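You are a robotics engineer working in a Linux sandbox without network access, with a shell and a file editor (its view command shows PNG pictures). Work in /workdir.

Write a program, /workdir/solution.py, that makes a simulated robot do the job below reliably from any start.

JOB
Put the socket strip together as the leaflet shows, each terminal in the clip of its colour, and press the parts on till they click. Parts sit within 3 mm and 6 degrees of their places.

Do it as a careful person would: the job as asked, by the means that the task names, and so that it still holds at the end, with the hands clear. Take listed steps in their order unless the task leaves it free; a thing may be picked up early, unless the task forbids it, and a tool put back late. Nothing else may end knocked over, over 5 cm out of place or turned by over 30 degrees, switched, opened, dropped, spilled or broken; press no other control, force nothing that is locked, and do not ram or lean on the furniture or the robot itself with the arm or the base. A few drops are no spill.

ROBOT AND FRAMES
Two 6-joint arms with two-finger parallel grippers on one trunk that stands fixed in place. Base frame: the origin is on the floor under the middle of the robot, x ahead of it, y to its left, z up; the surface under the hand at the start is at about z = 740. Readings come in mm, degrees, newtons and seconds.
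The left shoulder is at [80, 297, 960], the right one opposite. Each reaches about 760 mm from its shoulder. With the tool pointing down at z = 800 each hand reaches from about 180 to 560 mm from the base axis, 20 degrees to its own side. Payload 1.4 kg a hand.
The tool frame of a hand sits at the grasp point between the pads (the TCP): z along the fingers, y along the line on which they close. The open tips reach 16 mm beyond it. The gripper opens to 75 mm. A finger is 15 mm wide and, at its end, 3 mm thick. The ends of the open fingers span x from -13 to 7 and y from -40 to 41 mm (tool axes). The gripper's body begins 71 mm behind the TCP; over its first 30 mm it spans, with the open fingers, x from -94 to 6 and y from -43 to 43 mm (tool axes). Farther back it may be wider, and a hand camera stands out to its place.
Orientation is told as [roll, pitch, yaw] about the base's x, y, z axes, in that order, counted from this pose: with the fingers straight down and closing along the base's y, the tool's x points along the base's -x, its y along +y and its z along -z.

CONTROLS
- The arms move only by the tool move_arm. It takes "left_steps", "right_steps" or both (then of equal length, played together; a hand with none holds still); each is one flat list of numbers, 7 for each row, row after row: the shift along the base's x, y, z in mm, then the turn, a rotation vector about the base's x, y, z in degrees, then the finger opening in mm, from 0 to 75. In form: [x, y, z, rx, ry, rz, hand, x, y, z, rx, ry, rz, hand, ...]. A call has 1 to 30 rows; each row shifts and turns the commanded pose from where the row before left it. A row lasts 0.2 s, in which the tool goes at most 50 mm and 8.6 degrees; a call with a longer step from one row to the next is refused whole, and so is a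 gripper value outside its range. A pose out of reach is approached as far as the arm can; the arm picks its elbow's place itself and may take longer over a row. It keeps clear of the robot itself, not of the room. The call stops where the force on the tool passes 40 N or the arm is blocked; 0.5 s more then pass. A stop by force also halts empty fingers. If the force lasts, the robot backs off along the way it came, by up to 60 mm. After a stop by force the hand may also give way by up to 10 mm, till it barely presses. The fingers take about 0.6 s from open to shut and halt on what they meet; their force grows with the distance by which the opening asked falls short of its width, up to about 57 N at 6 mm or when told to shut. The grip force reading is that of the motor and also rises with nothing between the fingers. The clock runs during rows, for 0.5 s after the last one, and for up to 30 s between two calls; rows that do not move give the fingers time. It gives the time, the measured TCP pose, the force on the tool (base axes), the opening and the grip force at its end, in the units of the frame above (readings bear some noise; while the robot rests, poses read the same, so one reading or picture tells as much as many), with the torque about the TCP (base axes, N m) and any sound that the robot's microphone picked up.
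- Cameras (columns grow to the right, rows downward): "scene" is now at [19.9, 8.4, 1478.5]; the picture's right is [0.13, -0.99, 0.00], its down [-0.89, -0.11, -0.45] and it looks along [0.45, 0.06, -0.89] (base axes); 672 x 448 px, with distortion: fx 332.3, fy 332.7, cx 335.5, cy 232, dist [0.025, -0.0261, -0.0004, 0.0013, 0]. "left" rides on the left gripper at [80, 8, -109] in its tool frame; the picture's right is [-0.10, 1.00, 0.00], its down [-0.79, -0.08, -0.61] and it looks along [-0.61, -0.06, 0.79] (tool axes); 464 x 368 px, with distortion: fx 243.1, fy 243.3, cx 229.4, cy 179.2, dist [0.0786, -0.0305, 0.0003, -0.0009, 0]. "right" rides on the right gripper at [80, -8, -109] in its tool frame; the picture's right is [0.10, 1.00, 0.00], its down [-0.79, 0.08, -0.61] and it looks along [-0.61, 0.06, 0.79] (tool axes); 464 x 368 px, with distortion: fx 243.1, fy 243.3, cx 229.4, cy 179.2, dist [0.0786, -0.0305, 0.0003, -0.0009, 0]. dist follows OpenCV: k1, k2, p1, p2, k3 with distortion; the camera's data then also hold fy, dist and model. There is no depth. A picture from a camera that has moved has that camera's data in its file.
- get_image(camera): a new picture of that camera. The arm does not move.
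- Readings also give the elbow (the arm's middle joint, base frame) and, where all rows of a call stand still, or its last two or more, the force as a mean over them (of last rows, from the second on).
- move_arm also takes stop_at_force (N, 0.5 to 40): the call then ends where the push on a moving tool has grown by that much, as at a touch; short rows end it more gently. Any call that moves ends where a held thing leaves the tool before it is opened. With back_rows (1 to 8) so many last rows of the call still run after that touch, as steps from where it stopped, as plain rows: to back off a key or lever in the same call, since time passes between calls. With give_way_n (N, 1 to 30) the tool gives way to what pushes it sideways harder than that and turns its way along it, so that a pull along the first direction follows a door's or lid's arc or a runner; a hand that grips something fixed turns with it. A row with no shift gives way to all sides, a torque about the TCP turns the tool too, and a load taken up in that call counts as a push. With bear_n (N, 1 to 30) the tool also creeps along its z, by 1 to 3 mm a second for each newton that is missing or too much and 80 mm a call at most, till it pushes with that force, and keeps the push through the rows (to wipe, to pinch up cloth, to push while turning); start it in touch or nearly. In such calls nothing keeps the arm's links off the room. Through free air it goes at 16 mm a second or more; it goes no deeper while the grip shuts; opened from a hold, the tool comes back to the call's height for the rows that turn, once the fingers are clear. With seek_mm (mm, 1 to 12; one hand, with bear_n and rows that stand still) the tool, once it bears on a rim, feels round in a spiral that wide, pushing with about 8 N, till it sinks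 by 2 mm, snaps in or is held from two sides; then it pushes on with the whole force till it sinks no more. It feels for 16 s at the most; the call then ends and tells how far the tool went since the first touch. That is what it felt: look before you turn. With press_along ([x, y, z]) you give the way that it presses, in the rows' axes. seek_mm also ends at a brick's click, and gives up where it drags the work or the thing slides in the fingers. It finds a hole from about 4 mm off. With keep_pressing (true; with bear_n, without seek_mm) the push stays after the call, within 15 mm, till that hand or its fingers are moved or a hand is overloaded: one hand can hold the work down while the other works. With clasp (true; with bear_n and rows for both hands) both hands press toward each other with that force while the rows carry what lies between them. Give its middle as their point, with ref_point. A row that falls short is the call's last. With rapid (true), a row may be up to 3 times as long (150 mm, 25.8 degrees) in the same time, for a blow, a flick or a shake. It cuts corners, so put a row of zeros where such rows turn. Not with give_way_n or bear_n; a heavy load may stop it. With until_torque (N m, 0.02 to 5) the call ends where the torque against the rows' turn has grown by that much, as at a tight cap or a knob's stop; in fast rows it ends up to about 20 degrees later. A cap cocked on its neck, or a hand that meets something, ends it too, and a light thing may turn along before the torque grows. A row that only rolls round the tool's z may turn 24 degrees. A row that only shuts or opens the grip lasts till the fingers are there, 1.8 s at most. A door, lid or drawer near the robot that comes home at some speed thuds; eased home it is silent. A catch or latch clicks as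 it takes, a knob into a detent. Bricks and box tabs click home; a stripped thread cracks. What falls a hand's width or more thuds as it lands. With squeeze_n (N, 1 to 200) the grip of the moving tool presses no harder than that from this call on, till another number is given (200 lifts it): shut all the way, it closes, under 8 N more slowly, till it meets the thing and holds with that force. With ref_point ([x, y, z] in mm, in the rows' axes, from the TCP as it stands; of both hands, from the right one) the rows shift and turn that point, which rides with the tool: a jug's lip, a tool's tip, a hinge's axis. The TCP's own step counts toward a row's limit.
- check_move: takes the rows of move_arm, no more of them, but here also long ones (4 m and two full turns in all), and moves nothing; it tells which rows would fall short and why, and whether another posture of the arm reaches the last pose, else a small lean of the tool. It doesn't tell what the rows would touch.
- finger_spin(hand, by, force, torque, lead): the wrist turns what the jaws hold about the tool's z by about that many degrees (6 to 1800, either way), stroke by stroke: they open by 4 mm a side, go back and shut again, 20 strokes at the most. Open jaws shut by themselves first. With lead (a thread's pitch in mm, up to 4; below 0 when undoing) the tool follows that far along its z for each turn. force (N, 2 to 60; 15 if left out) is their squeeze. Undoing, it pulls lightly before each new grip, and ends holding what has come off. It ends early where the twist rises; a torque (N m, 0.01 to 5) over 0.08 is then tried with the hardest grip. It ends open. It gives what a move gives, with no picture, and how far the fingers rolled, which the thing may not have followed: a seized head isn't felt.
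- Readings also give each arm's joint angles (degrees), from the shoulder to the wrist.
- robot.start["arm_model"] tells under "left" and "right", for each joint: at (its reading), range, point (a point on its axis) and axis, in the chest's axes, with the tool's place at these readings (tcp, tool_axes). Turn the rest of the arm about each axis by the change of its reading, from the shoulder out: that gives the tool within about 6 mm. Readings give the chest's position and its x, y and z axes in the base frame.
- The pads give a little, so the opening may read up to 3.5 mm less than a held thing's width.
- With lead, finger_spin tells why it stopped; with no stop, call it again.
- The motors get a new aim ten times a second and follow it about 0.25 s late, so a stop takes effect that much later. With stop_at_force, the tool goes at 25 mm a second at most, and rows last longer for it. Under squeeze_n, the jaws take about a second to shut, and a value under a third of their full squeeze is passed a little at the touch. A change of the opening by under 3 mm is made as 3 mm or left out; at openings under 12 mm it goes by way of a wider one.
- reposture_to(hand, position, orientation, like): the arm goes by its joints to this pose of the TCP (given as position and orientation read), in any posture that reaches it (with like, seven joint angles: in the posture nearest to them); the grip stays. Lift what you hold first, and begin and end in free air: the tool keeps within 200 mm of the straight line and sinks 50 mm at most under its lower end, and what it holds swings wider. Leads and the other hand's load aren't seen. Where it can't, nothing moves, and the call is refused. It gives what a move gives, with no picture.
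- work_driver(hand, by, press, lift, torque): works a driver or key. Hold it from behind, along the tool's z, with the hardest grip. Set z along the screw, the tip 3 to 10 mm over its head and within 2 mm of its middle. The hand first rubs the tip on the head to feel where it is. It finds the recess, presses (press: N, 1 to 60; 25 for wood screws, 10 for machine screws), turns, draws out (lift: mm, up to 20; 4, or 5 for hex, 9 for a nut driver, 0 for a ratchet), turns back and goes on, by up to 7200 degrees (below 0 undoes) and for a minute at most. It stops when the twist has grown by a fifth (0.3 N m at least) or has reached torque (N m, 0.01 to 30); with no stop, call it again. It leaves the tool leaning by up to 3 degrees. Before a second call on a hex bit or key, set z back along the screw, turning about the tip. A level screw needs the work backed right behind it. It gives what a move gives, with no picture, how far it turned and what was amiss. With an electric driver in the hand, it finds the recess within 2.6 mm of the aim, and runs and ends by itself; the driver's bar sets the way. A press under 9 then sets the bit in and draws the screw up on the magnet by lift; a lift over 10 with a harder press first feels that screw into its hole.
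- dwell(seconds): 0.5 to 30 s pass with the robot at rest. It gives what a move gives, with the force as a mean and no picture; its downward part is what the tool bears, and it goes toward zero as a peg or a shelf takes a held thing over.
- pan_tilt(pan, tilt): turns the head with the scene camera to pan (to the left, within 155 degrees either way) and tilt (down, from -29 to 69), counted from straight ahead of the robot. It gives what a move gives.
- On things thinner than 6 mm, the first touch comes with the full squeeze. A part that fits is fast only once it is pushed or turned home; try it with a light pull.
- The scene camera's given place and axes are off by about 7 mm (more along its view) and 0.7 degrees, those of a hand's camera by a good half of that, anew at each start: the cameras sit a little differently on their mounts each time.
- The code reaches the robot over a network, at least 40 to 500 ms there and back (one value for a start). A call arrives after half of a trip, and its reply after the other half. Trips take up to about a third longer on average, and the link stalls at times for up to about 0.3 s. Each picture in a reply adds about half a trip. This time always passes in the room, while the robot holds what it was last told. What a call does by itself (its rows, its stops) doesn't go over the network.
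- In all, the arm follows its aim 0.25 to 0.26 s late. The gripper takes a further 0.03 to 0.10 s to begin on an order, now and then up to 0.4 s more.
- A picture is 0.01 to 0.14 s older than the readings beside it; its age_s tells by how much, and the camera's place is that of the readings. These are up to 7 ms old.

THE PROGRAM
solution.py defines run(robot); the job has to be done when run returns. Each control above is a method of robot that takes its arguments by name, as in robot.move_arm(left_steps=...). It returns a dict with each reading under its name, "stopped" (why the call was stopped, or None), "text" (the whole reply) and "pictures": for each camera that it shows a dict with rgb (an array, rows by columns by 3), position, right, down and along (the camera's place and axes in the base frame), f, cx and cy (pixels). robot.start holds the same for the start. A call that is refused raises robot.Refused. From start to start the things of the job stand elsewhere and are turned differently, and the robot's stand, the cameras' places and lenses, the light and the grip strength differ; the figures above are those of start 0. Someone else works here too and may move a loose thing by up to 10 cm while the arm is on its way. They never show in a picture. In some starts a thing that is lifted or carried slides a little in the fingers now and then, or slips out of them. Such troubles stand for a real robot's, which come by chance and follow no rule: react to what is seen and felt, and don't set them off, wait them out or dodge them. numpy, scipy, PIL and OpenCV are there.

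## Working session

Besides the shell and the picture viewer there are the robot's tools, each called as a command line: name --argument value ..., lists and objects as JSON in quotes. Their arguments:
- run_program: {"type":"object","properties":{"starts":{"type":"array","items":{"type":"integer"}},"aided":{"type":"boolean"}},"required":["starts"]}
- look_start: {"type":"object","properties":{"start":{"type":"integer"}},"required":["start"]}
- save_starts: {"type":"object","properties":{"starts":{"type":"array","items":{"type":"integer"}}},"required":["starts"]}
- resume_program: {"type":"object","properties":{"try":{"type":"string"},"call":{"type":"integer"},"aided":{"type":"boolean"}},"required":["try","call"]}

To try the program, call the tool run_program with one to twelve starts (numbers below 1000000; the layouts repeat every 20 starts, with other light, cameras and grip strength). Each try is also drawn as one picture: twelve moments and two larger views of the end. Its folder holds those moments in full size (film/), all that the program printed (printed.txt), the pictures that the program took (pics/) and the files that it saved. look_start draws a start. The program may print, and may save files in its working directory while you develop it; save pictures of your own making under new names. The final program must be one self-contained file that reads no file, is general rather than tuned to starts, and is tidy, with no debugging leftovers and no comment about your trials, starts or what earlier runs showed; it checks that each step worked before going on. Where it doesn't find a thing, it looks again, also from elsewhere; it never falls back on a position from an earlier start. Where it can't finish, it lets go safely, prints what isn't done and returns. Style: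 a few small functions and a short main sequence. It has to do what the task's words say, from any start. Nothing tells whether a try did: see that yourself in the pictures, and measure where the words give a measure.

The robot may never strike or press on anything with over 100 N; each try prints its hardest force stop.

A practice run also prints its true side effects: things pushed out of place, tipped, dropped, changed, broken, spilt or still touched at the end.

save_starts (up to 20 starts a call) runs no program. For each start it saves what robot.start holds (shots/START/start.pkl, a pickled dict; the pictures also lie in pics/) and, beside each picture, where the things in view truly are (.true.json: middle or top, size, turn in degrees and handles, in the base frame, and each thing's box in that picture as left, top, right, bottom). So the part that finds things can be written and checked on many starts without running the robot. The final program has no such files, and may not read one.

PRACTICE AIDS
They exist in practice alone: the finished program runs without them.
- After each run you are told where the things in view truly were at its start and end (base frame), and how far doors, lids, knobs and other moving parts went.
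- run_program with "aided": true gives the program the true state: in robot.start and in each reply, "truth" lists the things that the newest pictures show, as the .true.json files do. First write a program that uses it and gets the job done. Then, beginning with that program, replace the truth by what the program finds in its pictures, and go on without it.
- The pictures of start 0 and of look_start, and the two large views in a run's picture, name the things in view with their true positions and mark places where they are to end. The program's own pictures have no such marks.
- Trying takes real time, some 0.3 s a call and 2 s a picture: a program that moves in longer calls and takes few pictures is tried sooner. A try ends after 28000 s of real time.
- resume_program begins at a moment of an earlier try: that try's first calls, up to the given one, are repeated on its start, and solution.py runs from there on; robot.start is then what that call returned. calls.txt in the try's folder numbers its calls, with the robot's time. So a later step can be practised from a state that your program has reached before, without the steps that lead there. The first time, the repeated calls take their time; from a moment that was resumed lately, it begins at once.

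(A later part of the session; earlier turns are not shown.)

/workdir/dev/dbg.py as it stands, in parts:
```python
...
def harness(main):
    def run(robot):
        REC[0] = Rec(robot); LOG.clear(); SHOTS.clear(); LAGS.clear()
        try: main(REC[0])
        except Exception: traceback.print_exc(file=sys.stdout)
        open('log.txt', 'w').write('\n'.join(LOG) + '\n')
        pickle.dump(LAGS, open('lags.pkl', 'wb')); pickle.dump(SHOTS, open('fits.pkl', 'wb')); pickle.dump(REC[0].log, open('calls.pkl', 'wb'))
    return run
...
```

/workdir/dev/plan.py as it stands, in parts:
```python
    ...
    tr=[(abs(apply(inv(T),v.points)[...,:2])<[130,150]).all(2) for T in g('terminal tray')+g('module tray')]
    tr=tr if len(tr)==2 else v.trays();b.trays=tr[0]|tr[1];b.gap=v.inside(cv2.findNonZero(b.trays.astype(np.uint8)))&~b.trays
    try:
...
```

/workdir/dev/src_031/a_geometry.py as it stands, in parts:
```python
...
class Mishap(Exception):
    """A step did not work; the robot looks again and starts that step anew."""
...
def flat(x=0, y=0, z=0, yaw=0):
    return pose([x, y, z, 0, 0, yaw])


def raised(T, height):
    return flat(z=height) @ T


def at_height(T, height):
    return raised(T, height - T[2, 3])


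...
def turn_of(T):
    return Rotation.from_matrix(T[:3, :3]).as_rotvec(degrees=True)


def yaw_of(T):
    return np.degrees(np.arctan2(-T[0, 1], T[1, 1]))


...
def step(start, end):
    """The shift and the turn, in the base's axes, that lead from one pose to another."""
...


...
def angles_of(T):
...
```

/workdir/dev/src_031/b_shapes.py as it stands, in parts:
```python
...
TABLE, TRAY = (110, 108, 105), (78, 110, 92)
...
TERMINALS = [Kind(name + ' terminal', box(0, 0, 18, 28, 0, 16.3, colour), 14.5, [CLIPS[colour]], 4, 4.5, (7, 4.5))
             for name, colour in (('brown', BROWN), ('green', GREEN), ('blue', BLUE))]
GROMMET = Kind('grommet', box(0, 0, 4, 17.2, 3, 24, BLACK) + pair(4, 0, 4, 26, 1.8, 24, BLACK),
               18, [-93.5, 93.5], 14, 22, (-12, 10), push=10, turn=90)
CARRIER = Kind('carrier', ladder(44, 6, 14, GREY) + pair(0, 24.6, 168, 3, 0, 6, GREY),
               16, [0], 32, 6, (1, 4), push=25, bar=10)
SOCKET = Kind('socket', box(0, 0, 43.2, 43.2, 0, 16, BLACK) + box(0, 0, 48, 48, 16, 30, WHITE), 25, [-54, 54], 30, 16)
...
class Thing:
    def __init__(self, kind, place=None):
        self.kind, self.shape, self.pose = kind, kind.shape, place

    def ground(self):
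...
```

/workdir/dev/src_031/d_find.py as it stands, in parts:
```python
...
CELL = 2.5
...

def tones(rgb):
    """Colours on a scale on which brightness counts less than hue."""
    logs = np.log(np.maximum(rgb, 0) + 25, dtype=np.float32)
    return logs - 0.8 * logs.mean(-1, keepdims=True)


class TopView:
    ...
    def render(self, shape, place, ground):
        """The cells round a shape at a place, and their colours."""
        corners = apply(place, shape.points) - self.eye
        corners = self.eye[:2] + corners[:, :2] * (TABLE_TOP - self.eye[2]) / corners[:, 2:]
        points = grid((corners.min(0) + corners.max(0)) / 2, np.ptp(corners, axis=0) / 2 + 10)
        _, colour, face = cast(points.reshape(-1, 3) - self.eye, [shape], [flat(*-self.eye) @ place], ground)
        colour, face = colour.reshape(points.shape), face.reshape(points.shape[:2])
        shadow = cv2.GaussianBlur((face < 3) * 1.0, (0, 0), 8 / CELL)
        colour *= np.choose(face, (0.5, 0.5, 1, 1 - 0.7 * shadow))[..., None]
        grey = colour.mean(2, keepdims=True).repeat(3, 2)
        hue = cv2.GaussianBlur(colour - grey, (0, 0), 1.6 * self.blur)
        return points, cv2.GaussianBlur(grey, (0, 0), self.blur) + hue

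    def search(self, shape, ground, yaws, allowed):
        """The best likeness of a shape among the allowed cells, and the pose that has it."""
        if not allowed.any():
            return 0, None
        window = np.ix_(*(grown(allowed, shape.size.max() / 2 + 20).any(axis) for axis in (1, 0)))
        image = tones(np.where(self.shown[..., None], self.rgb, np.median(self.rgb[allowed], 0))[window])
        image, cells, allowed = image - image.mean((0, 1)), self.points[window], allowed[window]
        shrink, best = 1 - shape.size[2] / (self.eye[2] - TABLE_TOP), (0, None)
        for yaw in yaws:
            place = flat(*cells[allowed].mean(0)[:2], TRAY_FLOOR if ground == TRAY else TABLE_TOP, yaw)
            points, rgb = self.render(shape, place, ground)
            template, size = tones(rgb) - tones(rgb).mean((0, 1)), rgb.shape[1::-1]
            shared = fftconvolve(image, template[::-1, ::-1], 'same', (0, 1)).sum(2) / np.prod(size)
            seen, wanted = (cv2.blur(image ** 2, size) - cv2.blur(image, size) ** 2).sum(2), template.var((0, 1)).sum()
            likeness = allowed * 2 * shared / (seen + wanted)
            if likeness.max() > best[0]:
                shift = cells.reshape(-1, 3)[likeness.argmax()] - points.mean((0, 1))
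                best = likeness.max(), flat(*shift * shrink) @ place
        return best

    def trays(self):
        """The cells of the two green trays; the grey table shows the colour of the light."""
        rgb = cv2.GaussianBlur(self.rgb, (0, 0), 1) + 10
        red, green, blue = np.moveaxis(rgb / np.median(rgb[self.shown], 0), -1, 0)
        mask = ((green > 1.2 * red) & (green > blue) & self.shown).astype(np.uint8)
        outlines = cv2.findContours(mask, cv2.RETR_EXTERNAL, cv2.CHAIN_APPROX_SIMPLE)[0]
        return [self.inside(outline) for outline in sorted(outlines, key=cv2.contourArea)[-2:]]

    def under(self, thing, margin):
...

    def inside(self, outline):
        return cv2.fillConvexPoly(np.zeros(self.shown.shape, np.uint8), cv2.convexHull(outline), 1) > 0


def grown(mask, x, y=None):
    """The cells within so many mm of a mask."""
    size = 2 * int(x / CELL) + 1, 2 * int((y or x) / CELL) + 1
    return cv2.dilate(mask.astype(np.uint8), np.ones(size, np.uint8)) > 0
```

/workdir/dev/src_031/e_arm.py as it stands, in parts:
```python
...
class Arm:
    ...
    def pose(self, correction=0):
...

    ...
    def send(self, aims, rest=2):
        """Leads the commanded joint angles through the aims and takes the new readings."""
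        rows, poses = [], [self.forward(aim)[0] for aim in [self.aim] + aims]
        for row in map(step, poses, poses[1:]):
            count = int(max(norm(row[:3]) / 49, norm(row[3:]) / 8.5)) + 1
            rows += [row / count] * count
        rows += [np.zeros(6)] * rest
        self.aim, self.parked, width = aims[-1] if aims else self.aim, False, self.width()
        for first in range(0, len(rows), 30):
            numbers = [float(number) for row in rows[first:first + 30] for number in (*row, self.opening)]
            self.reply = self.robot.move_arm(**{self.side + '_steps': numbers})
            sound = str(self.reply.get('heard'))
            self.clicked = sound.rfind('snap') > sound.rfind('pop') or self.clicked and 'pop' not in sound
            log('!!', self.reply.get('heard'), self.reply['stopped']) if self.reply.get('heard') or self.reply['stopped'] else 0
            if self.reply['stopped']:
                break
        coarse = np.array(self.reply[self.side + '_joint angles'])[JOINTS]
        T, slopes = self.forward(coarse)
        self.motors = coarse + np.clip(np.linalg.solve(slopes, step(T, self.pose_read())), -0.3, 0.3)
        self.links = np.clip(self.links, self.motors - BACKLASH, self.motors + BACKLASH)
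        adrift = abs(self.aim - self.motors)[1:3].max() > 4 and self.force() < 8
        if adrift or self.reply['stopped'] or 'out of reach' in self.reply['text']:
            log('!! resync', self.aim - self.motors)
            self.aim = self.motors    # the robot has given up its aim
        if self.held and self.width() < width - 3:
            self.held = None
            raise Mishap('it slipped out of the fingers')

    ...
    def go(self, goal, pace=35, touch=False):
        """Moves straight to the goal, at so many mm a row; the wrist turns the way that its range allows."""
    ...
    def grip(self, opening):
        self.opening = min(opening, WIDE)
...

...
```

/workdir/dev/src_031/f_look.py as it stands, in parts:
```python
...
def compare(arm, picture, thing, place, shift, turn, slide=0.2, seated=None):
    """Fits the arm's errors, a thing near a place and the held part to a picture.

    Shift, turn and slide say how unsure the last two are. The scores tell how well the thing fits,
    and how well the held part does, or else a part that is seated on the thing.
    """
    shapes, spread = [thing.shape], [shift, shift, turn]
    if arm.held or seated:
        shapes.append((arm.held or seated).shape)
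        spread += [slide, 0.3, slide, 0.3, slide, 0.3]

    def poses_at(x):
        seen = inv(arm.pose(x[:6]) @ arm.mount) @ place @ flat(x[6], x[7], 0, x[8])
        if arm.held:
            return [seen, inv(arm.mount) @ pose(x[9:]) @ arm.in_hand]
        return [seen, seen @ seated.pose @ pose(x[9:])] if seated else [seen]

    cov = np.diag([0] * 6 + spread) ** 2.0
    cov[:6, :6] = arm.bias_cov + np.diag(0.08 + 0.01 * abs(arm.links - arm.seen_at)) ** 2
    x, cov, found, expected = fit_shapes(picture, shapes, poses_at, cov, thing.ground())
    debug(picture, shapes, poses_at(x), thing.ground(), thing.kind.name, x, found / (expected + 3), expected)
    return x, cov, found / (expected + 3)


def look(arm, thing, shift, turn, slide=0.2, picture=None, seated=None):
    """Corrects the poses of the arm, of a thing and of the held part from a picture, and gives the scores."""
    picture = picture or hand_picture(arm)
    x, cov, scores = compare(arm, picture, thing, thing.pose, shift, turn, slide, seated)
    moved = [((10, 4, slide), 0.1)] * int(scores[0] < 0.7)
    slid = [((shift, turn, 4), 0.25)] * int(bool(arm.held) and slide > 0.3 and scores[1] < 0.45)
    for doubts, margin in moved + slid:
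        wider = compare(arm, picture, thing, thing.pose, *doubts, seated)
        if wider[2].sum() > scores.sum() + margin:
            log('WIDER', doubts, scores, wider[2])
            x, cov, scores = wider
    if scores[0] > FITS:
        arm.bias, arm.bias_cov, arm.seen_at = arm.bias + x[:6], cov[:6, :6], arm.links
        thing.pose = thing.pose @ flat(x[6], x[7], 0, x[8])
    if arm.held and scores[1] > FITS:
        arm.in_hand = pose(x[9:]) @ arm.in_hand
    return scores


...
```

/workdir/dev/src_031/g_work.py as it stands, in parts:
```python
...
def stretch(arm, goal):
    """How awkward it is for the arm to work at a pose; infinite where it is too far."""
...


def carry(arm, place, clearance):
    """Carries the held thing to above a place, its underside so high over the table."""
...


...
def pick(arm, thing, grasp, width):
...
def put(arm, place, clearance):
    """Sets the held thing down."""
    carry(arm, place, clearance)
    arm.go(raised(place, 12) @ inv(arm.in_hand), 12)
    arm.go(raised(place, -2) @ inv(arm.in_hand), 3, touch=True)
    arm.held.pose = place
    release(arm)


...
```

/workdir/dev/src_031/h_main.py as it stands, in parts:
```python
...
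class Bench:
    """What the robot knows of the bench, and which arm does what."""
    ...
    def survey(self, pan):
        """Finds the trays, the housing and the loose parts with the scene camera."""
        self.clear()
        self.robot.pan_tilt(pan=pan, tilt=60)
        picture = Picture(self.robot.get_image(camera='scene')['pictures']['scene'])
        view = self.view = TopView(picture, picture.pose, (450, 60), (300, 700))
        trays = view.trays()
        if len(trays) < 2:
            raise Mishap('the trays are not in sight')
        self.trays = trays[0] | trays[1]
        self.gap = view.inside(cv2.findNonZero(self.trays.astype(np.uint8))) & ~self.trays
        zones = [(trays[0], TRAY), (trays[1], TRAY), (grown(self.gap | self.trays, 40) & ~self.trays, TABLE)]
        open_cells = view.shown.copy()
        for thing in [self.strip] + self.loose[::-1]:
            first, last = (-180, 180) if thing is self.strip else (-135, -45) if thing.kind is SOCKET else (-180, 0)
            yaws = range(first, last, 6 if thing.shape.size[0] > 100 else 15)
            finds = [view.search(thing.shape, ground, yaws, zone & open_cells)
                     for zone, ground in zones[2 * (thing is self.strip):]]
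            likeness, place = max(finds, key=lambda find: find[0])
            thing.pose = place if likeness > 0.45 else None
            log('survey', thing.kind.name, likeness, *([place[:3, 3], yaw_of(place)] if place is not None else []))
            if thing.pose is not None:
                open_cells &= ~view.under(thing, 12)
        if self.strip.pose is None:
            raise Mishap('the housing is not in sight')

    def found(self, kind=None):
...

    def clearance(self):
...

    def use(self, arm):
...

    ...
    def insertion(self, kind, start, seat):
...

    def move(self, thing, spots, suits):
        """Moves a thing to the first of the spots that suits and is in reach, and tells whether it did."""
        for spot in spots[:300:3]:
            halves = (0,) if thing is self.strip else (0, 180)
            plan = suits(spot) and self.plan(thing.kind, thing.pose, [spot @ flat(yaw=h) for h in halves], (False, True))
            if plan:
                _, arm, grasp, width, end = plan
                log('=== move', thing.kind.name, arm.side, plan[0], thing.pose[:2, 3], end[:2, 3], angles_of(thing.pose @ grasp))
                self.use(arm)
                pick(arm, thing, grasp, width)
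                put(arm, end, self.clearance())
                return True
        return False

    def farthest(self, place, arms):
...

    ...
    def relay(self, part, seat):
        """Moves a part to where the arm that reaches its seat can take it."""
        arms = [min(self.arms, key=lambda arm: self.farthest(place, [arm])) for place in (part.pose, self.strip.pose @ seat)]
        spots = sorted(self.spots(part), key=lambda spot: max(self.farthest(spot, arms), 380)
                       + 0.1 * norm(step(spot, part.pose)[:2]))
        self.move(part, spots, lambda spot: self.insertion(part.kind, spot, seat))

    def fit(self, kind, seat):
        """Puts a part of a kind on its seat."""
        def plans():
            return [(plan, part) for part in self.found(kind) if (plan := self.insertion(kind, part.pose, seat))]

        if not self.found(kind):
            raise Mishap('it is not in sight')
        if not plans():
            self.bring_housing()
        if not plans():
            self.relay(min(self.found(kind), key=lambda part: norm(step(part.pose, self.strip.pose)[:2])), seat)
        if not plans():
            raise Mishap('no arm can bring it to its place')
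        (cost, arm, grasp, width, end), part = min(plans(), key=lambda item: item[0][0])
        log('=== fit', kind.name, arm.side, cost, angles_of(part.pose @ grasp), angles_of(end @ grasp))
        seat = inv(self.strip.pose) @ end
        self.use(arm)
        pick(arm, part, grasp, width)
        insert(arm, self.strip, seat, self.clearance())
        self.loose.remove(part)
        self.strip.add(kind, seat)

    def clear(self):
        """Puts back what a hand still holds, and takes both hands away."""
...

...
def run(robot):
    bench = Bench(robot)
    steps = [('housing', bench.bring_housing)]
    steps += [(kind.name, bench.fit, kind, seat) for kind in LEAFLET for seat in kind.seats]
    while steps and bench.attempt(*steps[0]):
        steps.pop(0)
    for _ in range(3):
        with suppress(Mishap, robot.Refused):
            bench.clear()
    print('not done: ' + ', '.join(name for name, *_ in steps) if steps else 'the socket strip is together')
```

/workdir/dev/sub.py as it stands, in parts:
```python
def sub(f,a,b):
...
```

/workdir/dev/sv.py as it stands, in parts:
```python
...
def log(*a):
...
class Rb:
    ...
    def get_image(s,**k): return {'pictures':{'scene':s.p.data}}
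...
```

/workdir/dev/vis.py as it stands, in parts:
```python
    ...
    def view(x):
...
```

```bash
cd /workdir && python - <<'EOF'
exec(open('dev/sub.py').read())
f='src/d_find.py'
sub(f,'''        """The cells round a shape at a place, and their colours."""''','''        """The cells round a shape at a place, their colours, and which of them are close to it."""''')
sub(f,'''        return points, cv2.GaussianBlur(grey, (0, 0), self.blur) + hue
''','''        return points, cv2.GaussianBlur(grey, (0, 0), self.blur) + hue, hull(grown(face < 3, 10))
''')
sub(f,'''            points, rgb = self.render(shape, place, ground)
            template, size = tones(rgb) - tones(rgb).mean((0, 1)), rgb.shape[1::-1]
            shared = fftconvolve(image, template[::-1, ::-1], 'same', (0, 1)).sum(2) / np.prod(size)
            seen, wanted = (cv2.blur(image ** 2, size) - cv2.blur(image, size) ** 2).sum(2), template.var((0, 1)).sum()
            likeness = allowed * 2 * shared / (seen + wanted)
''','''            points, rgb, close = self.render(shape, place, ground)
            template, weight = tones(rgb) - tones(rgb)[close].mean(0), close[..., None] / close.sum()
            shared = correlate(image, template * weight).sum(2)
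            seen = correlate((image ** 2).sum(2, keepdims=True), weight)[..., 0] - (correlate(image, weight) ** 2).sum(2)
            likeness = allowed * 2 * shared / (seen + template[close].var(0).sum())
''')
sub(f,'''        mask = ((green > 1.2 * red) & (green > blue) & self.shown).astype(np.uint8)
        outlines = cv2.findContours(mask, cv2.RETR_EXTERNAL, cv2.CHAIN_APPROX_SIMPLE)[0]
        return [self.inside(outline) for outline in sorted(outlines, key=cv2.contourArea)[-2:]]
''','''        count, patches = cv2.connectedComponents(((green > 1.2 * red) & (green > blue) & self.shown).astype(np.uint8))
        return sorted((hull(patches == patch) for patch in range(1, count)), key=np.sum)[-2:]
''')
sub(f,'''
    def inside(self, outline):
        return cv2.fillConvexPoly(np.zeros(self.shown.shape, np.uint8), cv2.convexHull(outline), 1) > 0


def grown(mask, x, y=None):
    """The cells within so many mm of a mask."""
    size = 2 * int(x / CELL) + 1, 2 * int((y or x) / CELL) + 1
    return cv2.dilate(mask.astype(np.uint8), np.ones(size, np.uint8)) > 0
''','')
sub(f,'''def tones(rgb):''','''def grown(mask, x, y=None):
    """The cells within so many mm of a mask."""
    size = 2 * int(x / CELL) + 1, 2 * int((y or x) / CELL) + 1
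    return cv2.dilate(mask.astype(np.uint8), np.ones(size, np.uint8)) > 0


def hull(mask):
    cells = mask.astype(np.uint8)
    return cv2.fillConvexPoly(cells, cv2.convexHull(cv2.findNonZero(cells)), 1) > 0


def correlate(image, kernel):
    return fftconvolve(image, kernel[::-1, ::-1].astype(np.float32), 'same', (0, 1))


def tones(rgb):''')
f='src/h_main.py'
sub(f,'''view.inside(cv2.findNonZero(self.trays.astype(np.uint8))) & ~self.trays''','''hull(self.trays) & ~self.trays''')
sub(f,'''            first, last = (-180, 180) if thing is self.strip else (-135, -45) if thing.kind is SOCKET else (-180, 0)
            yaws = range(first, last, 6 if thing.shape.size[0] > 100 else 15)
            finds = [view.search(thing.shape, ground, yaws, zone & open_cells)
                     for zone, ground in zones[2 * (thing is self.strip):]]
            likeness, place = max(finds, key=lambda find: find[0])
            thing.pose = place if likeness > 0.45 else None
            log('survey', thing.kind.name, likeness, *([place[:3, 3], yaw_of(place)] if place is not None else []))
            if thing.pose is not None:
                open_cells &= ~view.under(thing, 12)
        if self.strip.pose is None:
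            raise Mishap('the housing is not in sight')
''','''            place = self.find(thing, zones[2 * (thing is self.strip):], open_cells, 0.45)
            if place is None and thing.pose is not None:    # dropped across a rim, it looks less like itself
                near = norm(view.points - thing.pose[:3, 3], axis=2) < 130
                place = self.find(thing, [(near, TRAY), (near, TABLE)], open_cells, 0.2)
            thing.pose = thing.pose if place is None else place
            if place is not None:
                open_cells &= ~view.under(thing, 12)
        if self.strip.pose is None:
            raise Mishap('the housing is not in sight')

    def find(self, thing, zones, cells, least):
        """The pose in the zones at which the view is most like a thing, if it is like enough."""
        first, last = (-180, 180) if thing is self.strip else (-135, -45) if thing.kind is SOCKET else (-180, 0)
        yaws = range(first, last, 6 if thing.shape.size[0] > 100 else 15)
        finds = [self.view.search(thing.shape, ground, yaws, zone & cells) for zone, ground in zones]
        likeness, place = max(finds, key=lambda find: find[0])
        log('survey', thing.kind.name, likeness, *([place[:3, 3], yaw_of(place)] if place is not None else []))
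        return place if likeness > least else None
''')
sub(f,'''            halves = (0,) if thing is self.strip else (0, 180)
            plan = suits(spot) and self.plan(thing.kind, thing.pose, [spot @ flat(yaw=h) for h in halves], (False, True))
''','''            ends = [spot] if thing is self.strip else [spot, spot @ flat(yaw=180)]
            plan = suits(spot) and self.plan(thing.kind, thing.pose, ends, (False, True))
''')
sub(f,'''        """Moves a part to where the arm that reaches its seat can take it."""
        arms = [min(self.arms, key=lambda arm: self.farthest(place, [arm])) for place in (part.pose, self.strip.pose @ seat)]
        spots = sorted(self.spots(part), key=lambda spot: max(self.farthest(spot, arms), 380)
                       + 0.1 * norm(step(spot, part.pose)[:2]))
        self.move(part, spots, lambda spot: self.insertion(part.kind, spot, seat))
''','''        """Moves a part to where the arm that reaches its seat can take it, or else nearer to that arm."""
        giver, taker = (min(self.arms, key=lambda arm: self.farthest(place, [arm]))
                        for place in (part.pose, self.strip.pose @ seat))
        spots = sorted(self.spots(part), key=lambda spot: max(self.farthest(spot, [giver, taker]), 380)
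                       + 0.1 * norm(step(spot, part.pose)[:2]))
        if not self.move(part, spots, lambda spot: self.insertion(part.kind, spot, seat)):
            self.move(part, spots, lambda spot: self.farthest(spot, [taker]) < self.farthest(part.pose, [taker]) - 15)
''')
sub(f,'''        if not plans():
            self.relay(min(self.found(kind), key=lambda part: norm(step(part.pose, self.strip.pose)[:2])), seat)
''','''        for _ in range(3):
            if not plans():
                self.relay(min(self.found(kind), key=lambda part: norm(step(part.pose, self.strip.pose)[:2])), seat)
''')
f='src/e_arm.py'
sub(f,'''            self.held = None
            raise Mishap('it slipped''','''            self.held.pose, self.held = at_height(self.pose() @ self.in_hand, self.held.pose[2, 3]), None
            raise Mishap('it slipped''')
f='src/f_look.py'
sub(f,'''    shapes, spread = [thing.shape], [shift, shift, turn]
''','''    lift = shift / 2 if thing.kind.bar and shift > 5 else 0.001    # a frame may lie askew on a rim
    shapes, spread = [thing.shape], [shift, shift, lift, lift, lift / 2, turn]
''')
sub(f,'''        seen = inv(arm.pose(x[:6]) @ arm.mount) @ place @ flat(x[6], x[7], 0, x[8])
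        if arm.held:
            return [seen, inv(arm.mount) @ pose(x[9:]) @ arm.in_hand]
        return [seen, seen @ seated.pose @ pose(x[9:])] if seated else [seen]
''','''        seen = inv(arm.pose(x[:6]) @ arm.mount) @ place @ pose(x[6:12])
        if arm.held:
            return [seen, inv(arm.mount) @ pose(x[12:]) @ arm.in_hand]
        return [seen, seen @ seated.pose @ pose(x[12:])] if seated else [seen]
''')
sub(f,'''thing.pose @ flat(x[6], x[7], 0, x[8])''','''thing.pose @ pose(x[6:12])''')
sub(f,'''arm.in_hand = pose(x[9:]) @ arm.in_hand''','''arm.in_hand = pose(x[12:]) @ arm.in_hand''')
EOF
grep -n "x\[" dev/*.py | grep -v "^dev/[a-z][0-9]" | head; sed -i 's/v.inside(cv2.findNonZero(b.trays.astype(np.uint8)))/hull(b.trays)/' dev/plan.py; timeout 500 python dev/sv.py '031_start2*'
```

```text
dev/dims.py:30:            P=pts(geo(fn(**{**d,**dict(zip(keys,x[:nk]))})),E);o=[]
dev/dims.py:32:                y=x[nk+6*i:nk+6*i+6];o.append(((project(p,tf(T@pose(y[:3],y[3:]),P[f['ok']]))-f['q'])*f['n']).sum(1))
dev/dims.py:34:                y=x[nk+6*i:nk+6*i+6];D=inv(T0)@T@pose(y[:3],y[3:]);o.append(np.r_[D[:3,3],rv(D)]/sig)
dev/dims.py:35:            return np.concatenate(o+[(x[:nk]-d0)/3])
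dev/dims.py:38:        d.update(zip(keys,x[:nk]));Ts=[T@pose(x[nk+6*i:nk+6*i+3],x[nk+6*i+3:nk+6*i+6]) for i,T in enumerate(Ts)]
dev/fs.py:23:        f=lambda x:[pose([0,0,0,*x[3:]])@T0@flat(x[0],x[1],0,x[2])]+poses[1:]
dev/refit.py:1:# refit.py run scale [crop] idx[:SHAPE[,SHAPE]] ... : refits stored pictures with the present code from disturbed poses
dev/reg.py:28:            print(name.ljust(14),'rms',np.array([np.sqrt(np.mean(np.minimum(r[jj==j]**2,1))) for j in range(6)]),'fr',x[:6],'sag',x[6:12],'off',x[12:18], *(['g',x[19:23],x[25:29]] if 'grav' in name else []))
dev/rk.py:13:        out.append([x[0],x[2],fo[1]/(ex[1]+3)])
dev/sm.py:9:            w=l.split();line=' '.join([n]+[x for x in w[2:6] if x[0].isalpha()])+': '
031_start22 ['carrier 0.69 22mm']
t 20.208150148391724
housing likeness min 0.69 med 0.75 err max 20 yaw>20: 0/6
cover likeness min 0.82 med 0.90 err max 22 yaw>20: 0/6
rocker likeness min 0.97 med 0.98 err max 20 yaw>20: 0/12
switch likeness min 0.92 med 0.94 err max 18 yaw>20: 0/6
socket likeness min 0.72 med 0.77 err max 22 yaw>20: 0/12
carrier likeness min 0.59 med 0.68 err max 22 yaw>20: 0/6
grommet likeness min 0.84 med 0.88 err max 17 yaw>20: 0/12
blue terminal likeness min 0.81 med 0.85 err max 18 yaw>20: 0/6
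green terminal likeness min 0.78 med 0.82 err max 18 yaw>20: 0/6
brown terminal likeness min 0.90 med 0.92 err max 19 yaw>20: 0/6
```

```bash
cd /workdir && python - <<'EOF'
exec(open('dev/sub.py').read())
sub('src/f_look.py','''    lift = shift / 2 if thing.kind.bar and shift > 5 else 0.001    # a frame may lie askew on a rim
''','''    lift = shift if thing.dropped and thing.kind.bar else 0.001    # a frame may lie askew on a rim
''')
sub('src/f_look.py','[shift, shift, lift, lift, lift / 2, turn]','[shift, shift, lift, lift / 2, lift / 2, turn]')
sub('src/b_shapes.py','''        self.kind, self.shape, self.pose = kind, kind.shape, place
''','''        self.kind, self.shape, self.pose, self.dropped = kind, kind.shape, place, False
''')
sub('src/e_arm.py','''            self.held.pose, self.held = at_height(self.pose() @ self.in_hand, self.held.pose[2, 3]), None
''','''            thing, self.held = self.held, None
            thing.pose, thing.dropped = at_height(self.pose() @ self.in_hand, thing.pose[2, 3]), True
''')
sub('src/g_work.py','''    arm.held.pose = place
''','''    arm.held.pose, arm.held.dropped = place, False
''')
sub('src/d_find.py','''            seen = correlate((image ** 2).sum(2, keepdims=True), weight)[..., 0] - (correlate(image, weight) ** 2).sum(2)
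''','''            seen = correlate(power, weight)[..., 0] - (correlate(image, weight) ** 2).sum(2)
''')
sub('src/d_find.py','''        shrink, best = 1''','''        power = (image ** 2).sum(2, keepdims=True)
        shrink, best = 1''')
EOF
cat > dev/x9.py <<'EOF'
# drop tests: the carrier is let go on its way, found again and brought back
def run(robot):
    b = Bench(robot); b.survey(5); b.outdated = False
    part = b.found(CARRIER)[0]; home = part.pose; rng = np.random.default_rng(int(abs(home[1, 3]) * 100))
    for other in b.found():
        if other.kind in TERMINALS + [GROMMET]: pass
    def truth(tag):
        t = [t for t in robot.get_image(camera='scene')['truth'] if 'carrier' in t['name']]
        log('TRUTH', tag, *[(x['centre'], x['yaw'], x['tilt'], x['foot_top_z']) for x in t], 'est', part.pose[:3, 3], yaw_of(part.pose), turn_of(inv(flat(yaw=yaw_of(part.pose))) @ part.pose))
    def drop():
        plan = b.insertion(CARRIER, part.pose, CARRIER.seats[0]) or b.plan(CARRIER, part.pose, [b.strip.pose, part.pose], (False, True))
        _, arm, grasp, width, end = plan
        log('=== pick', arm.side, angles_of(part.pose @ grasp))
        b.use(arm); pick(arm, part, grasp, width)
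        arm.go(raised(arm.pose(), 50), 15)
        truth('lifted')
        t = rng.uniform(0.15, 0.8)
        a = home
        place = flat(*(a[:2, 3] * (1 - t) + b.strip.pose[:2, 3] * t + rng.normal(size=2) * 10), 744, yaw_of(part.pose) * 0.5 + yaw_of(end) * 0.5 + rng.normal() * 20)
        if stretch(arm, place @ grasp) == np.inf: place = flat(*place[:3, 3], yaw_of(part.pose))
        carry(arm, place, b.clearance())
        arm.held = None; arm.grip(width + 8)
        part.pose, part.dropped = at_height(arm.pose() @ arm.in_hand, 744), True
        arm.go(raised(arm.pose(), 25), 8)
        b.clear()
        truth('dropped')
    for i in range(7):
        ok = b.attempt('drop', drop)
        log('RESULT', i, ok)
        if not ok: break
        b.outdated = True
_attempt = Bench.attempt
def attempt(self, name, action, *arguments):
    for pan in (5, 5, 20):
        try:
            if self.outdated: self.survey(pan)
            self.outdated = False; action(*arguments); return True
        except (Mishap, self.robot.Refused) as mishap:
            self.outdated = not isinstance(mishap, Turned); log('MISHAP', name, mishap)
    return False
Bench.attempt = attempt
run = harness(run)
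EOF
dev/build.sh x9.py
```

```text
(no output)
```

run_program --starts '[24,20,29,34]' --aided true

```text
start 24: the program ran to its end; ended at 335 s after 100 calls; force stops 1, the hardest at 41 N; side effects: none; picture: runs/033_start24/film.png
truly, at the start (base frame, mm): socket housing middle [460.0, 174.0, 759.0], turned -64.0 degrees; cable grommet middle [441.0, 511.0, 756.0], turned -85.0 degrees; cable grommet middle [449.0, 421.0, 756.0], turned -85.0 degrees; brown terminal middle [382.0, 390.0, 752.0], turned -85.0 degrees; green terminal middle [369.0, 529.0, 752.0], turned -85.0 degrees; blue terminal middle [375.0, 460.0, 752.0], turned -85.0 degrees; carrier frame middle [550.0, 476.0, 751.0], turned -85.0 degrees; socket module middle [456.0, -52.0, 759.0], turned -90.0 degrees; socket module middle [455.0, -212.0, 759.0], turned -90.0 degrees; switch module middle [455.0, -132.0, 757.0], turned -90.0 degrees; switch rocker middle [375.0, -92.0, 750.0], turned -90.0 degrees; switch rocker middle [375.0, -172.0, 750.0], turned -90.0 degrees; cover frame middle [550.0, -133.0, 750.0], turned -90.0 degrees; green terminal tray middle [475.0, 469.0, 746.0], turned -85.0 degrees; green module tray middle [475.0, -132.0, 746.0], turned -90.0 degrees; spray rose middle [640.0, -455.0, 754.0], turned -90.0 degrees
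truly, at the end (base frame, mm): socket housing middle [448.0, 207.0, 759.0], turned -87.0 degrees; cable grommet middle [449.0, 422.0, 756.0], turned -85.0 degrees; brown terminal middle [382.0, 390.0, 752.0], turned -85.0 degrees; carrier frame middle [504.0, 271.0, 754.0], turned -87.0 degrees; socket module middle [456.0, -52.0, 759.0], turned -90.0 degrees; socket module middle [455.0, -212.0, 759.0], turned -90.0 degrees; switch module middle [455.0, -132.0, 757.0], turned -90.0 degrees; switch rocker middle [375.0, -92.0, 750.0], turned -90.0 degrees; switch rocker middle [375.0, -172.0, 750.0], turned -90.0 degrees; cover frame middle [550.0, -133.0, 750.0], turned -90.0 degrees; green terminal tray middle [475.0, 469.0, 746.0], turned -85.0 degrees; socket leaflet middle [763.0, 207.0, 873.0], turned -90.0 degrees; spray rose middle [640.0, -455.0, 754.0], turned -90.0 degrees; green module tray middle [475.0, -132.0, 746.0], turned -90.0 degrees

start 20: the program ran to its end; ended at 337 s after 101 calls; force stops 0; side effects: none; picture: runs/033_start20/film.png
truly, at the start (base frame, mm): socket housing middle [400.0, 121.0, 759.0], turned -65.0 degrees; cable grommet middle [358.0, 449.0, 756.0], turned -80.0 degrees; cable grommet middle [374.0, 360.0, 756.0], turned -80.0 degrees; brown terminal middle [309.0, 323.0, 752.0], turned -80.0 degrees; green terminal middle [285.0, 461.0, 752.0], turned -80.0 degrees; blue terminal middle [297.0, 392.0, 752.0], turned -80.0 degrees; carrier frame middle [469.0, 423.0, 751.0], turned -80.0 degrees; socket module middle [376.0, -86.0, 759.0], turned -93.0 degrees; socket module middle [367.0, -245.0, 759.0], turned -93.0 degrees; switch module middle [371.0, -166.0, 757.0], turned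 -93.0 degrees; switch rocker middle [294.0, -121.0, 750.0], turned -93.0 degrees; switch rocker middle [289.0, -201.0, 750.0], turned -93.0 degrees; cover frame middle [466.0, -171.0, 750.0], turned -93.0 degrees; green module tray middle [391.0, -167.0, 746.0], turned -93.0 degrees; green terminal tray middle [395.0, 410.0, 746.0], turned -80.0 degrees; socket leaflet middle [680.0, 110.0, 873.0], turned -90.0 degrees
truly, at the end (base frame, mm): socket housing middle [400.0, 121.0, 759.0], turned -65.0 degrees; cable grommet middle [358.0, 449.0, 756.0], turned -80.0 degrees; cable grommet middle [374.0, 360.0, 756.0], turned -80.0 degrees; brown terminal middle [309.0, 323.0, 752.0], turned -80.0 degrees; blue terminal middle [297.0, 392.0, 752.0], turned -80.0 degrees; carrier frame middle [421.0, 261.0, 758.0], turned -70.0 degrees; socket module middle [376.0, -86.0, 759.0], turned -93.0 degrees; socket module middle [367.0, -245.0, 759.0], turned -93.0 degrees; switch module middle [371.0, -166.0, 757.0], turned -93.0 degrees; switch rocker middle [294.0, -121.0, 750.0], turned -93.0 degrees; switch rocker middle [289.0, -201.0, 750.0], turned -93.0 degrees; cover frame middle [466.0, -171.0, 750.0], turned -93.0 degrees; green terminal tray middle [395.0, 410.0, 746.0], turned -80.0 degrees; socket leaflet middle [680.0, 110.0, 873.0], turned -90.0 degrees; spray rose middle [540.0, -505.0, 754.0], turned -90.0 degrees; swirl ring middle [540.0, -580.0, 754.0], turned -90.0 degrees

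start 29: the program ran to its end; ended at 188 s after 50 calls; force stops 0; side effects: none; picture: runs/033_start29/film.png
truly, at the start (base frame, mm): socket housing middle [441.0, 126.0, 759.0], turned -91.0 degrees; cable grommet middle [324.0, 429.0, 756.0], turned -88.0 degrees; cable grommet middle [327.0, 339.0, 756.0], turned -88.0 degrees; brown terminal middle [259.0, 311.0, 752.0], turned -88.0 degrees; green terminal middle [253.0, 451.0, 752.0], turned -88.0 degrees; blue terminal middle [256.0, 381.0, 752.0], turned -88.0 degrees; carrier frame middle [452.0, 373.0, 751.0], turned -76.0 degrees; socket module middle [365.0, -67.0, 759.0], turned -92.0 degrees; socket module middle [358.0, -227.0, 759.0], turned -92.0 degrees; switch module middle [361.0, -147.0, 757.0], turned -92.0 degrees; switch rocker middle [283.0, -104.0, 750.0], turned -92.0 degrees; switch rocker middle [280.0, -184.0, 750.0], turned -92.0 degrees; cover frame middle [456.0, -151.0, 750.0], turned -92.0 degrees; green module tray middle [381.0, -148.0, 746.0], turned -92.0 degrees; green terminal tray middle [356.0, 385.0, 746.0], turned -88.0 degrees; socket leaflet middle [674.0, 104.0, 873.0], turned -83.0 degrees
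truly, at the end (base frame, mm): socket housing middle [441.0, 126.0, 759.0], turned -91.0 degrees; cable grommet middle [327.0, 339.0, 756.0], turned -88.0 degrees; brown terminal middle [259.0, 311.0, 752.0], turned -88.0 degrees; blue terminal middle [256.0, 381.0, 752.0], turned -88.0 degrees; carrier frame middle [445.0, 178.0, 785.0], turned -48.0 degrees; socket module middle [365.0, -67.0, 759.0], turned -92.0 degrees; socket module middle [358.0, -227.0, 759.0], turned -92.0 degrees; switch module middle [361.0, -147.0, 757.0], turned -92.0 degrees; switch rocker middle [283.0, -104.0, 750.0], turned -92.0 degrees; switch rocker middle [280.0, -184.0, 750.0], turned -92.0 degrees; cover frame middle [456.0, -151.0, 750.0], turned -92.0 degrees; socket leaflet middle [674.0, 104.0, 873.0], turned -83.0 degrees; green terminal tray middle [356.0, 385.0, 746.0], turned -88.0 degrees; green module tray middle [381.0, -148.0, 746.0], turned -92.0 degrees; spray rose middle [540.0, -505.0, 754.0], turned -90.0 degrees; swirl ring middle [540.0, -580.0, 754.0], turned -90.0 degrees

start 34: the program ran to its end; ended at 174 s after 44 calls; force stops 0; side effects: none; picture: runs/033_start34/film.png
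truly, at the start (base frame, mm): socket housing middle [360.0, 55.0, 759.0], turned -93.0 degrees; cable grommet middle [381.0, 377.0, 756.0], turned -89.0 degrees; cable grommet middle [383.0, 287.0, 756.0], turned -89.0 degrees; brown terminal middle [314.0, 261.0, 752.0], turned -89.0 degrees; green terminal middle [311.0, 401.0, 752.0], turned -89.0 degrees; blue terminal middle [312.0, 331.0, 752.0], turned -89.0 degrees; carrier frame middle [487.0, 334.0, 751.0], turned -89.0 degrees; socket module middle [362.0, -115.0, 759.0], turned -92.0 degrees; socket module middle [356.0, -275.0, 759.0], turned -92.0 degrees; switch module middle [359.0, -195.0, 757.0], turned -92.0 degrees; switch rocker middle [281.0, -152.0, 750.0], turned -92.0 degrees; switch rocker middle [278.0, -231.0, 750.0], turned -92.0 degrees; cover frame middle [454.0, -198.0, 750.0], turned -92.0 degrees; green module tray middle [379.0, -195.0, 746.0], turned -92.0 degrees; green terminal tray middle [412.0, 333.0, 746.0], turned -89.0 degrees; socket leaflet middle [680.0, 60.0, 873.0], turned -90.0 degrees
truly, at the end (base frame, mm): socket housing middle [360.0, 55.0, 759.0], turned -93.0 degrees; cable grommet middle [381.0, 377.0, 756.0], turned -89.0 degrees; cable grommet middle [383.0, 287.0, 756.0], turned -89.0 degrees; brown terminal middle [314.0, 261.0, 752.0], turned -89.0 degrees; green terminal middle [311.0, 401.0, 752.0], turned -89.0 degrees; blue terminal middle [312.0, 331.0, 752.0], turned -89.0 degrees; carrier frame middle [395.0, 174.0, 772.0], turned -108.0 degrees; socket module middle [362.0, -115.0, 759.0], turned -92.0 degrees; socket module middle [356.0, -275.0, 759.0], turned -92.0 degrees; switch module middle [359.0, -195.0, 757.0], turned -92.0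 degrees; switch rocker middle [281.0, -152.0, 750.0], turned -92.0 degrees; switch rocker middle [278.0, -231.0, 750.0], turned -92.0 degrees; cover frame middle [454.0, -198.0, 750.0], turned -92.0 degrees; green terminal tray middle [412.0, 333.0, 746.0], turned -89.0 degrees; socket leaflet middle [680.0, 60.0, 873.0], turned -90.0 degrees; spray rose middle [540.0, -555.0, 754.0], turned -90.0 degrees
```

```bash
cd /workdir && for s in 24 20 29 34; do echo "## $s"; grep "TRUTH\|MISHAP\|survey carrier\|survey housing\|RESULT\|===\|closed\|!!\|fit .* carrier" runs/033_start$s/log.txt | sed 's/\[ *-\?0\.[0-9 .-]\{30,40\}/[../' | cut -c1-190 | awk '/TRUTH dropped/{f=1} f' | head -42; done
```

```text
## 24
[26] TRUTH dropped ([518.0, 364.0, 758.0], -94.0, 5, [743.0, 774.0]) est [521.21 358.15 744.  ] -93.68 [-0.63 -0.27  0.  ]
[26] RESULT 0 True
[28] survey housing 0.70 [464.42 168.07 740.  ] -66.00
[28] survey carrier 0.45 [527.7 362.6 744. ] -90.00
[28] survey carrier 0.44 [527.86 362.6  744.  ] -90.00
[28] === pick left [  0. -15. -90.]
[30]    fit 6 carrier [..5.59  6.75  0.33 -4.46 -3.48] score [0.7] [230.]
[32]    fit 7 carrier [..0.41  0.16  0.5  -0.45  0.09] score [0.6] [255.]
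[32]    fit 8 carrier [..0.32  0.44  2.52 -0.36  0.06] score [0.62] [265.]
[34]    fit 9 carrier [..0.13 -0.23 -0.    0.08  0.01] score [0.56] [273.]
[34]    fit 10 carrier [..0.22 -0.43  0.06  0.1   0.  ] score [0.57] [273.]
[35] closed 57.80 59.0
[37] TRUTH lifted ([515.0, 364.0, 804.0], -94.0, 5, [788.0, 819.0]) est [521.99 358.54 750.69] -93.32 [ 0.95 -4.82 -0.04]
[43] TRUTH dropped ([489.0, 250.0, 750.0], -61.0, 2, [740.0, 761.0]) est [486.48 242.9  744.  ] -49.26 [-0.26  0.46 -0.  ]
[43] RESULT 1 True
[45] survey housing 0.72 [464.22 165.77 740.  ] -60.00
[45] survey carrier 0.32 [554.69 -23.89 744.  ] -90.00
[45] survey carrier 0.30 [495.77 246.39 740.  ] -60.00
[45] === pick left [ -0. -15. -60.]
[47]    fit 11 carrier [..3.99  6.5   0.16  3.17 -0.72] score [0.68] [224.]
[47]    fit 12 carrier [..4.36  7.2   0.22  3.35 -0.69] score [0.68] [224.]
[49]    fit 13 carrier [..0.77 -2.45  0.32 -0.93  0.14] score [0.54] [246.]
[49]    fit 14 carrier [..3.36 -12.41  -4.5   -2.23  -1.75  -2.2 ] score [0.27] [255.]
[51]    fit 15 carrier [..0.1  -0.62  0.15 -0.19  0.08] score [0.58] [254.]
[51]    fit 16 carrier [..0.91 -13.98  -1.8    1.18  -0.54  -2.15] score [0.27] [295.]
[53]    fit 17 carrier [..0.11 -0.4  -0.01 -0.15 -0.12] score [0.55] [248.]
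[53]    fit 18 carrier [..0.81 -13.76  -1.41   0.68  -0.38  -2.46] score [0.29] [276.]
[55]    fit 19 carrier [..0.19 -0.34  0.01  0.07 -0.01] score [0.52] [247.]
[55]    fit 20 carrier [..1.78 -13.84  -2.59  -2.77  -0.82  -2.33] score [0.28] [249.]
[57]    fit 21 carrier [..0.73 -2.56  0.02  0.24  0.03] score [0.5] [251.]
[57]    fit 22 carrier [..0.92 -14.67  -4.61  -2.88   0.22  -2.56] score [0.28] [242.]
[58] !! None stopped in row 5 (left hand): the force on the tool passed its limit at 41 N (the readings are from after the stop); the commanded pose is now the measured one
[58] !! resync [..]
[58] MISHAP drop the arm was stopped on its way
[62] survey housing 0.75 [464.44 163.32 740.  ] -66.00
[62] survey carrier 0.31 [554.68 -23.89 744.  ] -90.00
[62] survey carrier 0.29 [505.64 246.34 740.  ] -66.00
[62] === pick left [ -0. -15. -66.]
[64]    fit 23 carrier [..0.75  4.67  0.9   1.41  4.38] score [0.74] [242.]
[66]    fit 24 carrier [..0.09  1.56 -0.34  0.25 -0.19] score [0.57] [237.]
[66]    fit 25 carrier [..0.22  2.2  -1.12  0.28 -0.15] score [0.57] [237.]
[68]    fit 26 carrier [..0.1  -0.31 -0.05  0.12  0.  ] score [0.54] [269.]
## 20
[28] TRUTH dropped ([429.0, 276.0, 759.0], -78.0, 8, [739.0, 779.0]) est [437.19 270.39 744.  ] -77.53 [-0.35  0.31 -0.  ]
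[28] RESULT 0 True
[30] survey housing 0.74 [405.47 112.27 740.  ] -66.00
[30] survey carrier 0.27 [ 529.75 -183.68  744.  ] -180.00
[30] survey carrier 0.24 [439.3  274.29 744.  ] -84.00
[30] === pick left [  0. -15. -84.]
[32]    fit 7 carrier [..4.86  8.97 -0.42  6.66  6.31] score [0.6] [274.]
[32]    fit 8 carrier [..5.11  8.99 -0.33  7.57  6.  ] score [0.7] [271.]
[34]    fit 9 carrier [..0.07 -0.44  0.21  0.63 -0.04] score [0.67] [251.]
[34]    fit 10 carrier [..0.38 -0.87  0.39  0.74 -0.12] score [0.67] [253.]
[36]    fit 11 carrier [..0.21 -0.09  0.48 -0.04  0.08] score [0.66] [278.]
[36]    fit 12 carrier [..0.15  0.    0.93 -0.03  0.08] score [0.64] [281.]
[37] closed 57.80 59.0
[39] TRUTH lifted ([428.0, 275.0, 807.0], -78.0, 8, [786.0, 827.0]) est [434.47 271.03 752.44] -77.73 [0.64 7.26 0.04]
[45] TRUTH dropped ([435.0, 297.0, 762.0], -39.0, 10, [739.0, 786.0]) est [441.62 295.38 744.  ] -39.76 [-0.15  0.71 -0.  ]
[45] RESULT 1 True
[47] survey housing 0.75 [405.47 112.27 740.  ] -66.00
[47] survey carrier 0.27 [ 532.2  -183.68  744.  ] -180.00
[47] survey carrier 0.25 [448.92 296.56 744.  ] -42.00
[47] === pick left [  0. -15. -42.]
[49]    fit 13 carrier [..6.78 12.94  5.02  3.45  2.94] score [0.53] [279.]
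[49]    fit 14 carrier [..6.38 14.39  7.26  3.65  3.76] score [0.54] [260.]
[51]    fit 15 carrier [..0.54  0.16 -0.11 -0.05 -0.85] score [0.48] [245.]
[51]    fit 16 carrier [..0.44 -1.71  1.97  4.02 -0.43] score [0.74] [259.]
[53]    fit 17 carrier [..0.03 -0.02 -0.11  0.03  0.03] score [0.74] [276.]
[55]    fit 18 carrier [..0.16 -0.04  0.06 -0.03  0.04] score [0.74] [273.]
[56] closed 57.80 59.0
[58] TRUTH lifted ([433.0, 299.0, 809.0], -39.0, 11, [785.0, 834.0]) est [441.48 293.39 755.19] -39.75 [6.97 7.4  0.45]
[64] TRUTH dropped ([439.0, 229.0, 755.0], -43.0, 5, [739.0, 771.0]) est [445.72 218.53 744.  ] -47.57 [ 0.4  -0.11 -0.  ]
[64] RESULT 2 True
[66] survey housing 0.74 [405.47 112.27 740.  ] -66.00
[66] survey carrier 0.28 [487.84 184.32 740.  ] -48.00
[66] survey carrier 0.30 [448.83 224.22 740.  ] -42.00
[66] === pick left [  0. -15. -42.]
[68]    fit 19 carrier [..3.39  5.83  2.36  3.3  -1.13] score [0.8] [235.]
[70]    fit 20 carrier [..0.29  1.43  0.25  0.3   0.17] score [0.65] [256.]
[70]    fit 21 carrier [..0.23  2.    1.14  0.42  0.19] score [0.66] [264.]
[72]    fit 22 carrier [..0.03 -0.22  0.07 -0.02  0.01] score [0.62] [273.]
[72]    fit 23 carrier [..0.01 -0.48  0.2   0.03  0.02] score [0.63] [274.]
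[74]    fit 24 carrier [..0.12  0.01  0.18 -0.01 -0.  ] score [0.62] [277.]
[74]    fit 25 carrier [..0.29  0.13  0.49 -0.03 -0.  ] score [0.62] [279.]
[76]    fit 26 carrier [..0.2   0.05 -0.08  0.03  0.02] score [0.61] [274.]
## 29
[32] TRUTH dropped ([445.0, 178.0, 785.0], -48.0, 0, [778.0, 792.0]) est [444.91 177.25 744.  ] -48.71 [0.52 0.39 0.  ]
[32] RESULT 0 True
[34] survey housing 0.54 [436.3  124.03 740.  ] -90.00
[34] survey carrier 0.36 [502.34 145.06 740.  ] -48.00
[34] survey carrier 0.38 [502.81 145.48 740.  ] -48.00
[34] === pick left [  0. -15. -48.]
[36]    fit 9 carrier [..1.7  -5.92  0.52  2.02 -0.66] score [0.07] [216.]
[36]    fit 10 carrier [..6.13 18.11 -0.75  3.82 -0.73] score [0.08] [228.]
[36] MISHAP drop the carrier is not where it was
[40] survey housing 0.55 [436.3  124.03 740.  ] -90.00
[40] survey carrier 0.35 [502.34 145.06 740.  ] -48.00
[40] survey carrier 0.38 [503.2  145.26 740.  ] -48.00
[40] === pick left [  0. -15. -48.]
[42]    fit 11 carrier [..4.69  6.35  0.44 -0.03  0.82] score [0.07] [269.]
[42]    fit 12 carrier [..3.1  -23.09  21.96   0.28   4.92  -1.07] score [0.31] [285.]
[42] MISHAP drop the carrier is not where it was
[46] survey housing 0.54 [436.23 122.21 740.  ] -90.00
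[46] survey carrier 0.34 [502.29 142.84 740.  ] -48.00
[46] survey carrier 0.37 [503.14 143.04 740.  ] -48.00
[46] === pick left [  0. -15. -48.]
[48]    fit 13 carrier [..3.51  6.52  0.37 -0.75 -0.14] score [0.06] [251.]
[48]    fit 14 carrier [..0.9  -21.53  38.2    0.58  -1.08  -0.66] score [0.53] [263.]
[50]    fit 15 carrier [..0.16  1.36  0.41  0.11  0.02] score [0.25] [272.]
[50]    fit 16 carrier [..0.53  3.34  1.96  0.11 -0.22] score [0.25] [274.]
[50] MISHAP drop the carrier is not where it was
[50] RESULT 1 False
## 34
[28] TRUTH dropped ([395.0, 174.0, 772.0], -108.0, 14, [741.0, 804.0]) est [404.11 168.79 744.  ] -104.59 [ 0.46 -0.34 -0.  ]
[28] RESULT 0 True
[30] survey housing 0.61 [366.11  52.51 740.  ] -90.00
[30] survey carrier 0.29 [ 449.11 -310.85  744.  ] -96.00
[30] survey carrier 0.27 [412.26 173.77 744.  ] -102.00
[30] === pick left [   0.  -15. -102.]
[32]    fit 7 carrier [..5.26  3.41  1.98  2.79 -3.5 ] score [0.34] [225.]
[32]    fit 8 carrier [..5.72  4.71  2.93  3.05 -3.57] score [0.35] [226.]
[32] MISHAP drop the carrier is not where it was
[36] survey housing 0.62 [366.1   52.51 740.  ] -90.00
[36] survey carrier 0.29 [ 454.07 -310.87  744.  ] -90.00
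[36] survey carrier 0.27 [412.26 173.76 744.  ] -102.00
[36] === pick left [   0.  -15. -102.]
[38]    fit 9 carrier [..5.31  3.63  2.03  2.72 -3.66] score [0.43] [227.]
[38]    fit 10 carrier [..5.68  3.97  2.57  2.95 -3.72] score [0.42] [227.]
[38] MISHAP drop the carrier is not where it was
[42] survey housing 0.61 [366.   55.8 740. ] -90.00
[42] survey carrier 0.29 [ 449.03 -310.52  744.  ] -96.00
[42] survey carrier 0.28 [412.19 176.57 744.  ] -102.00
[42] === pick left [   0.  -15. -102.]
[44]    fit 11 carrier [..4.78  6.47 -0.96  0.25 -3.76] score [0.3] [227.]
[44]    fit 12 carrier [..5.44  8.1  -1.95  0.69 -3.72] score [0.3] [228.]
[44] MISHAP drop the carrier is not where it was
[44] RESULT 1 False
```

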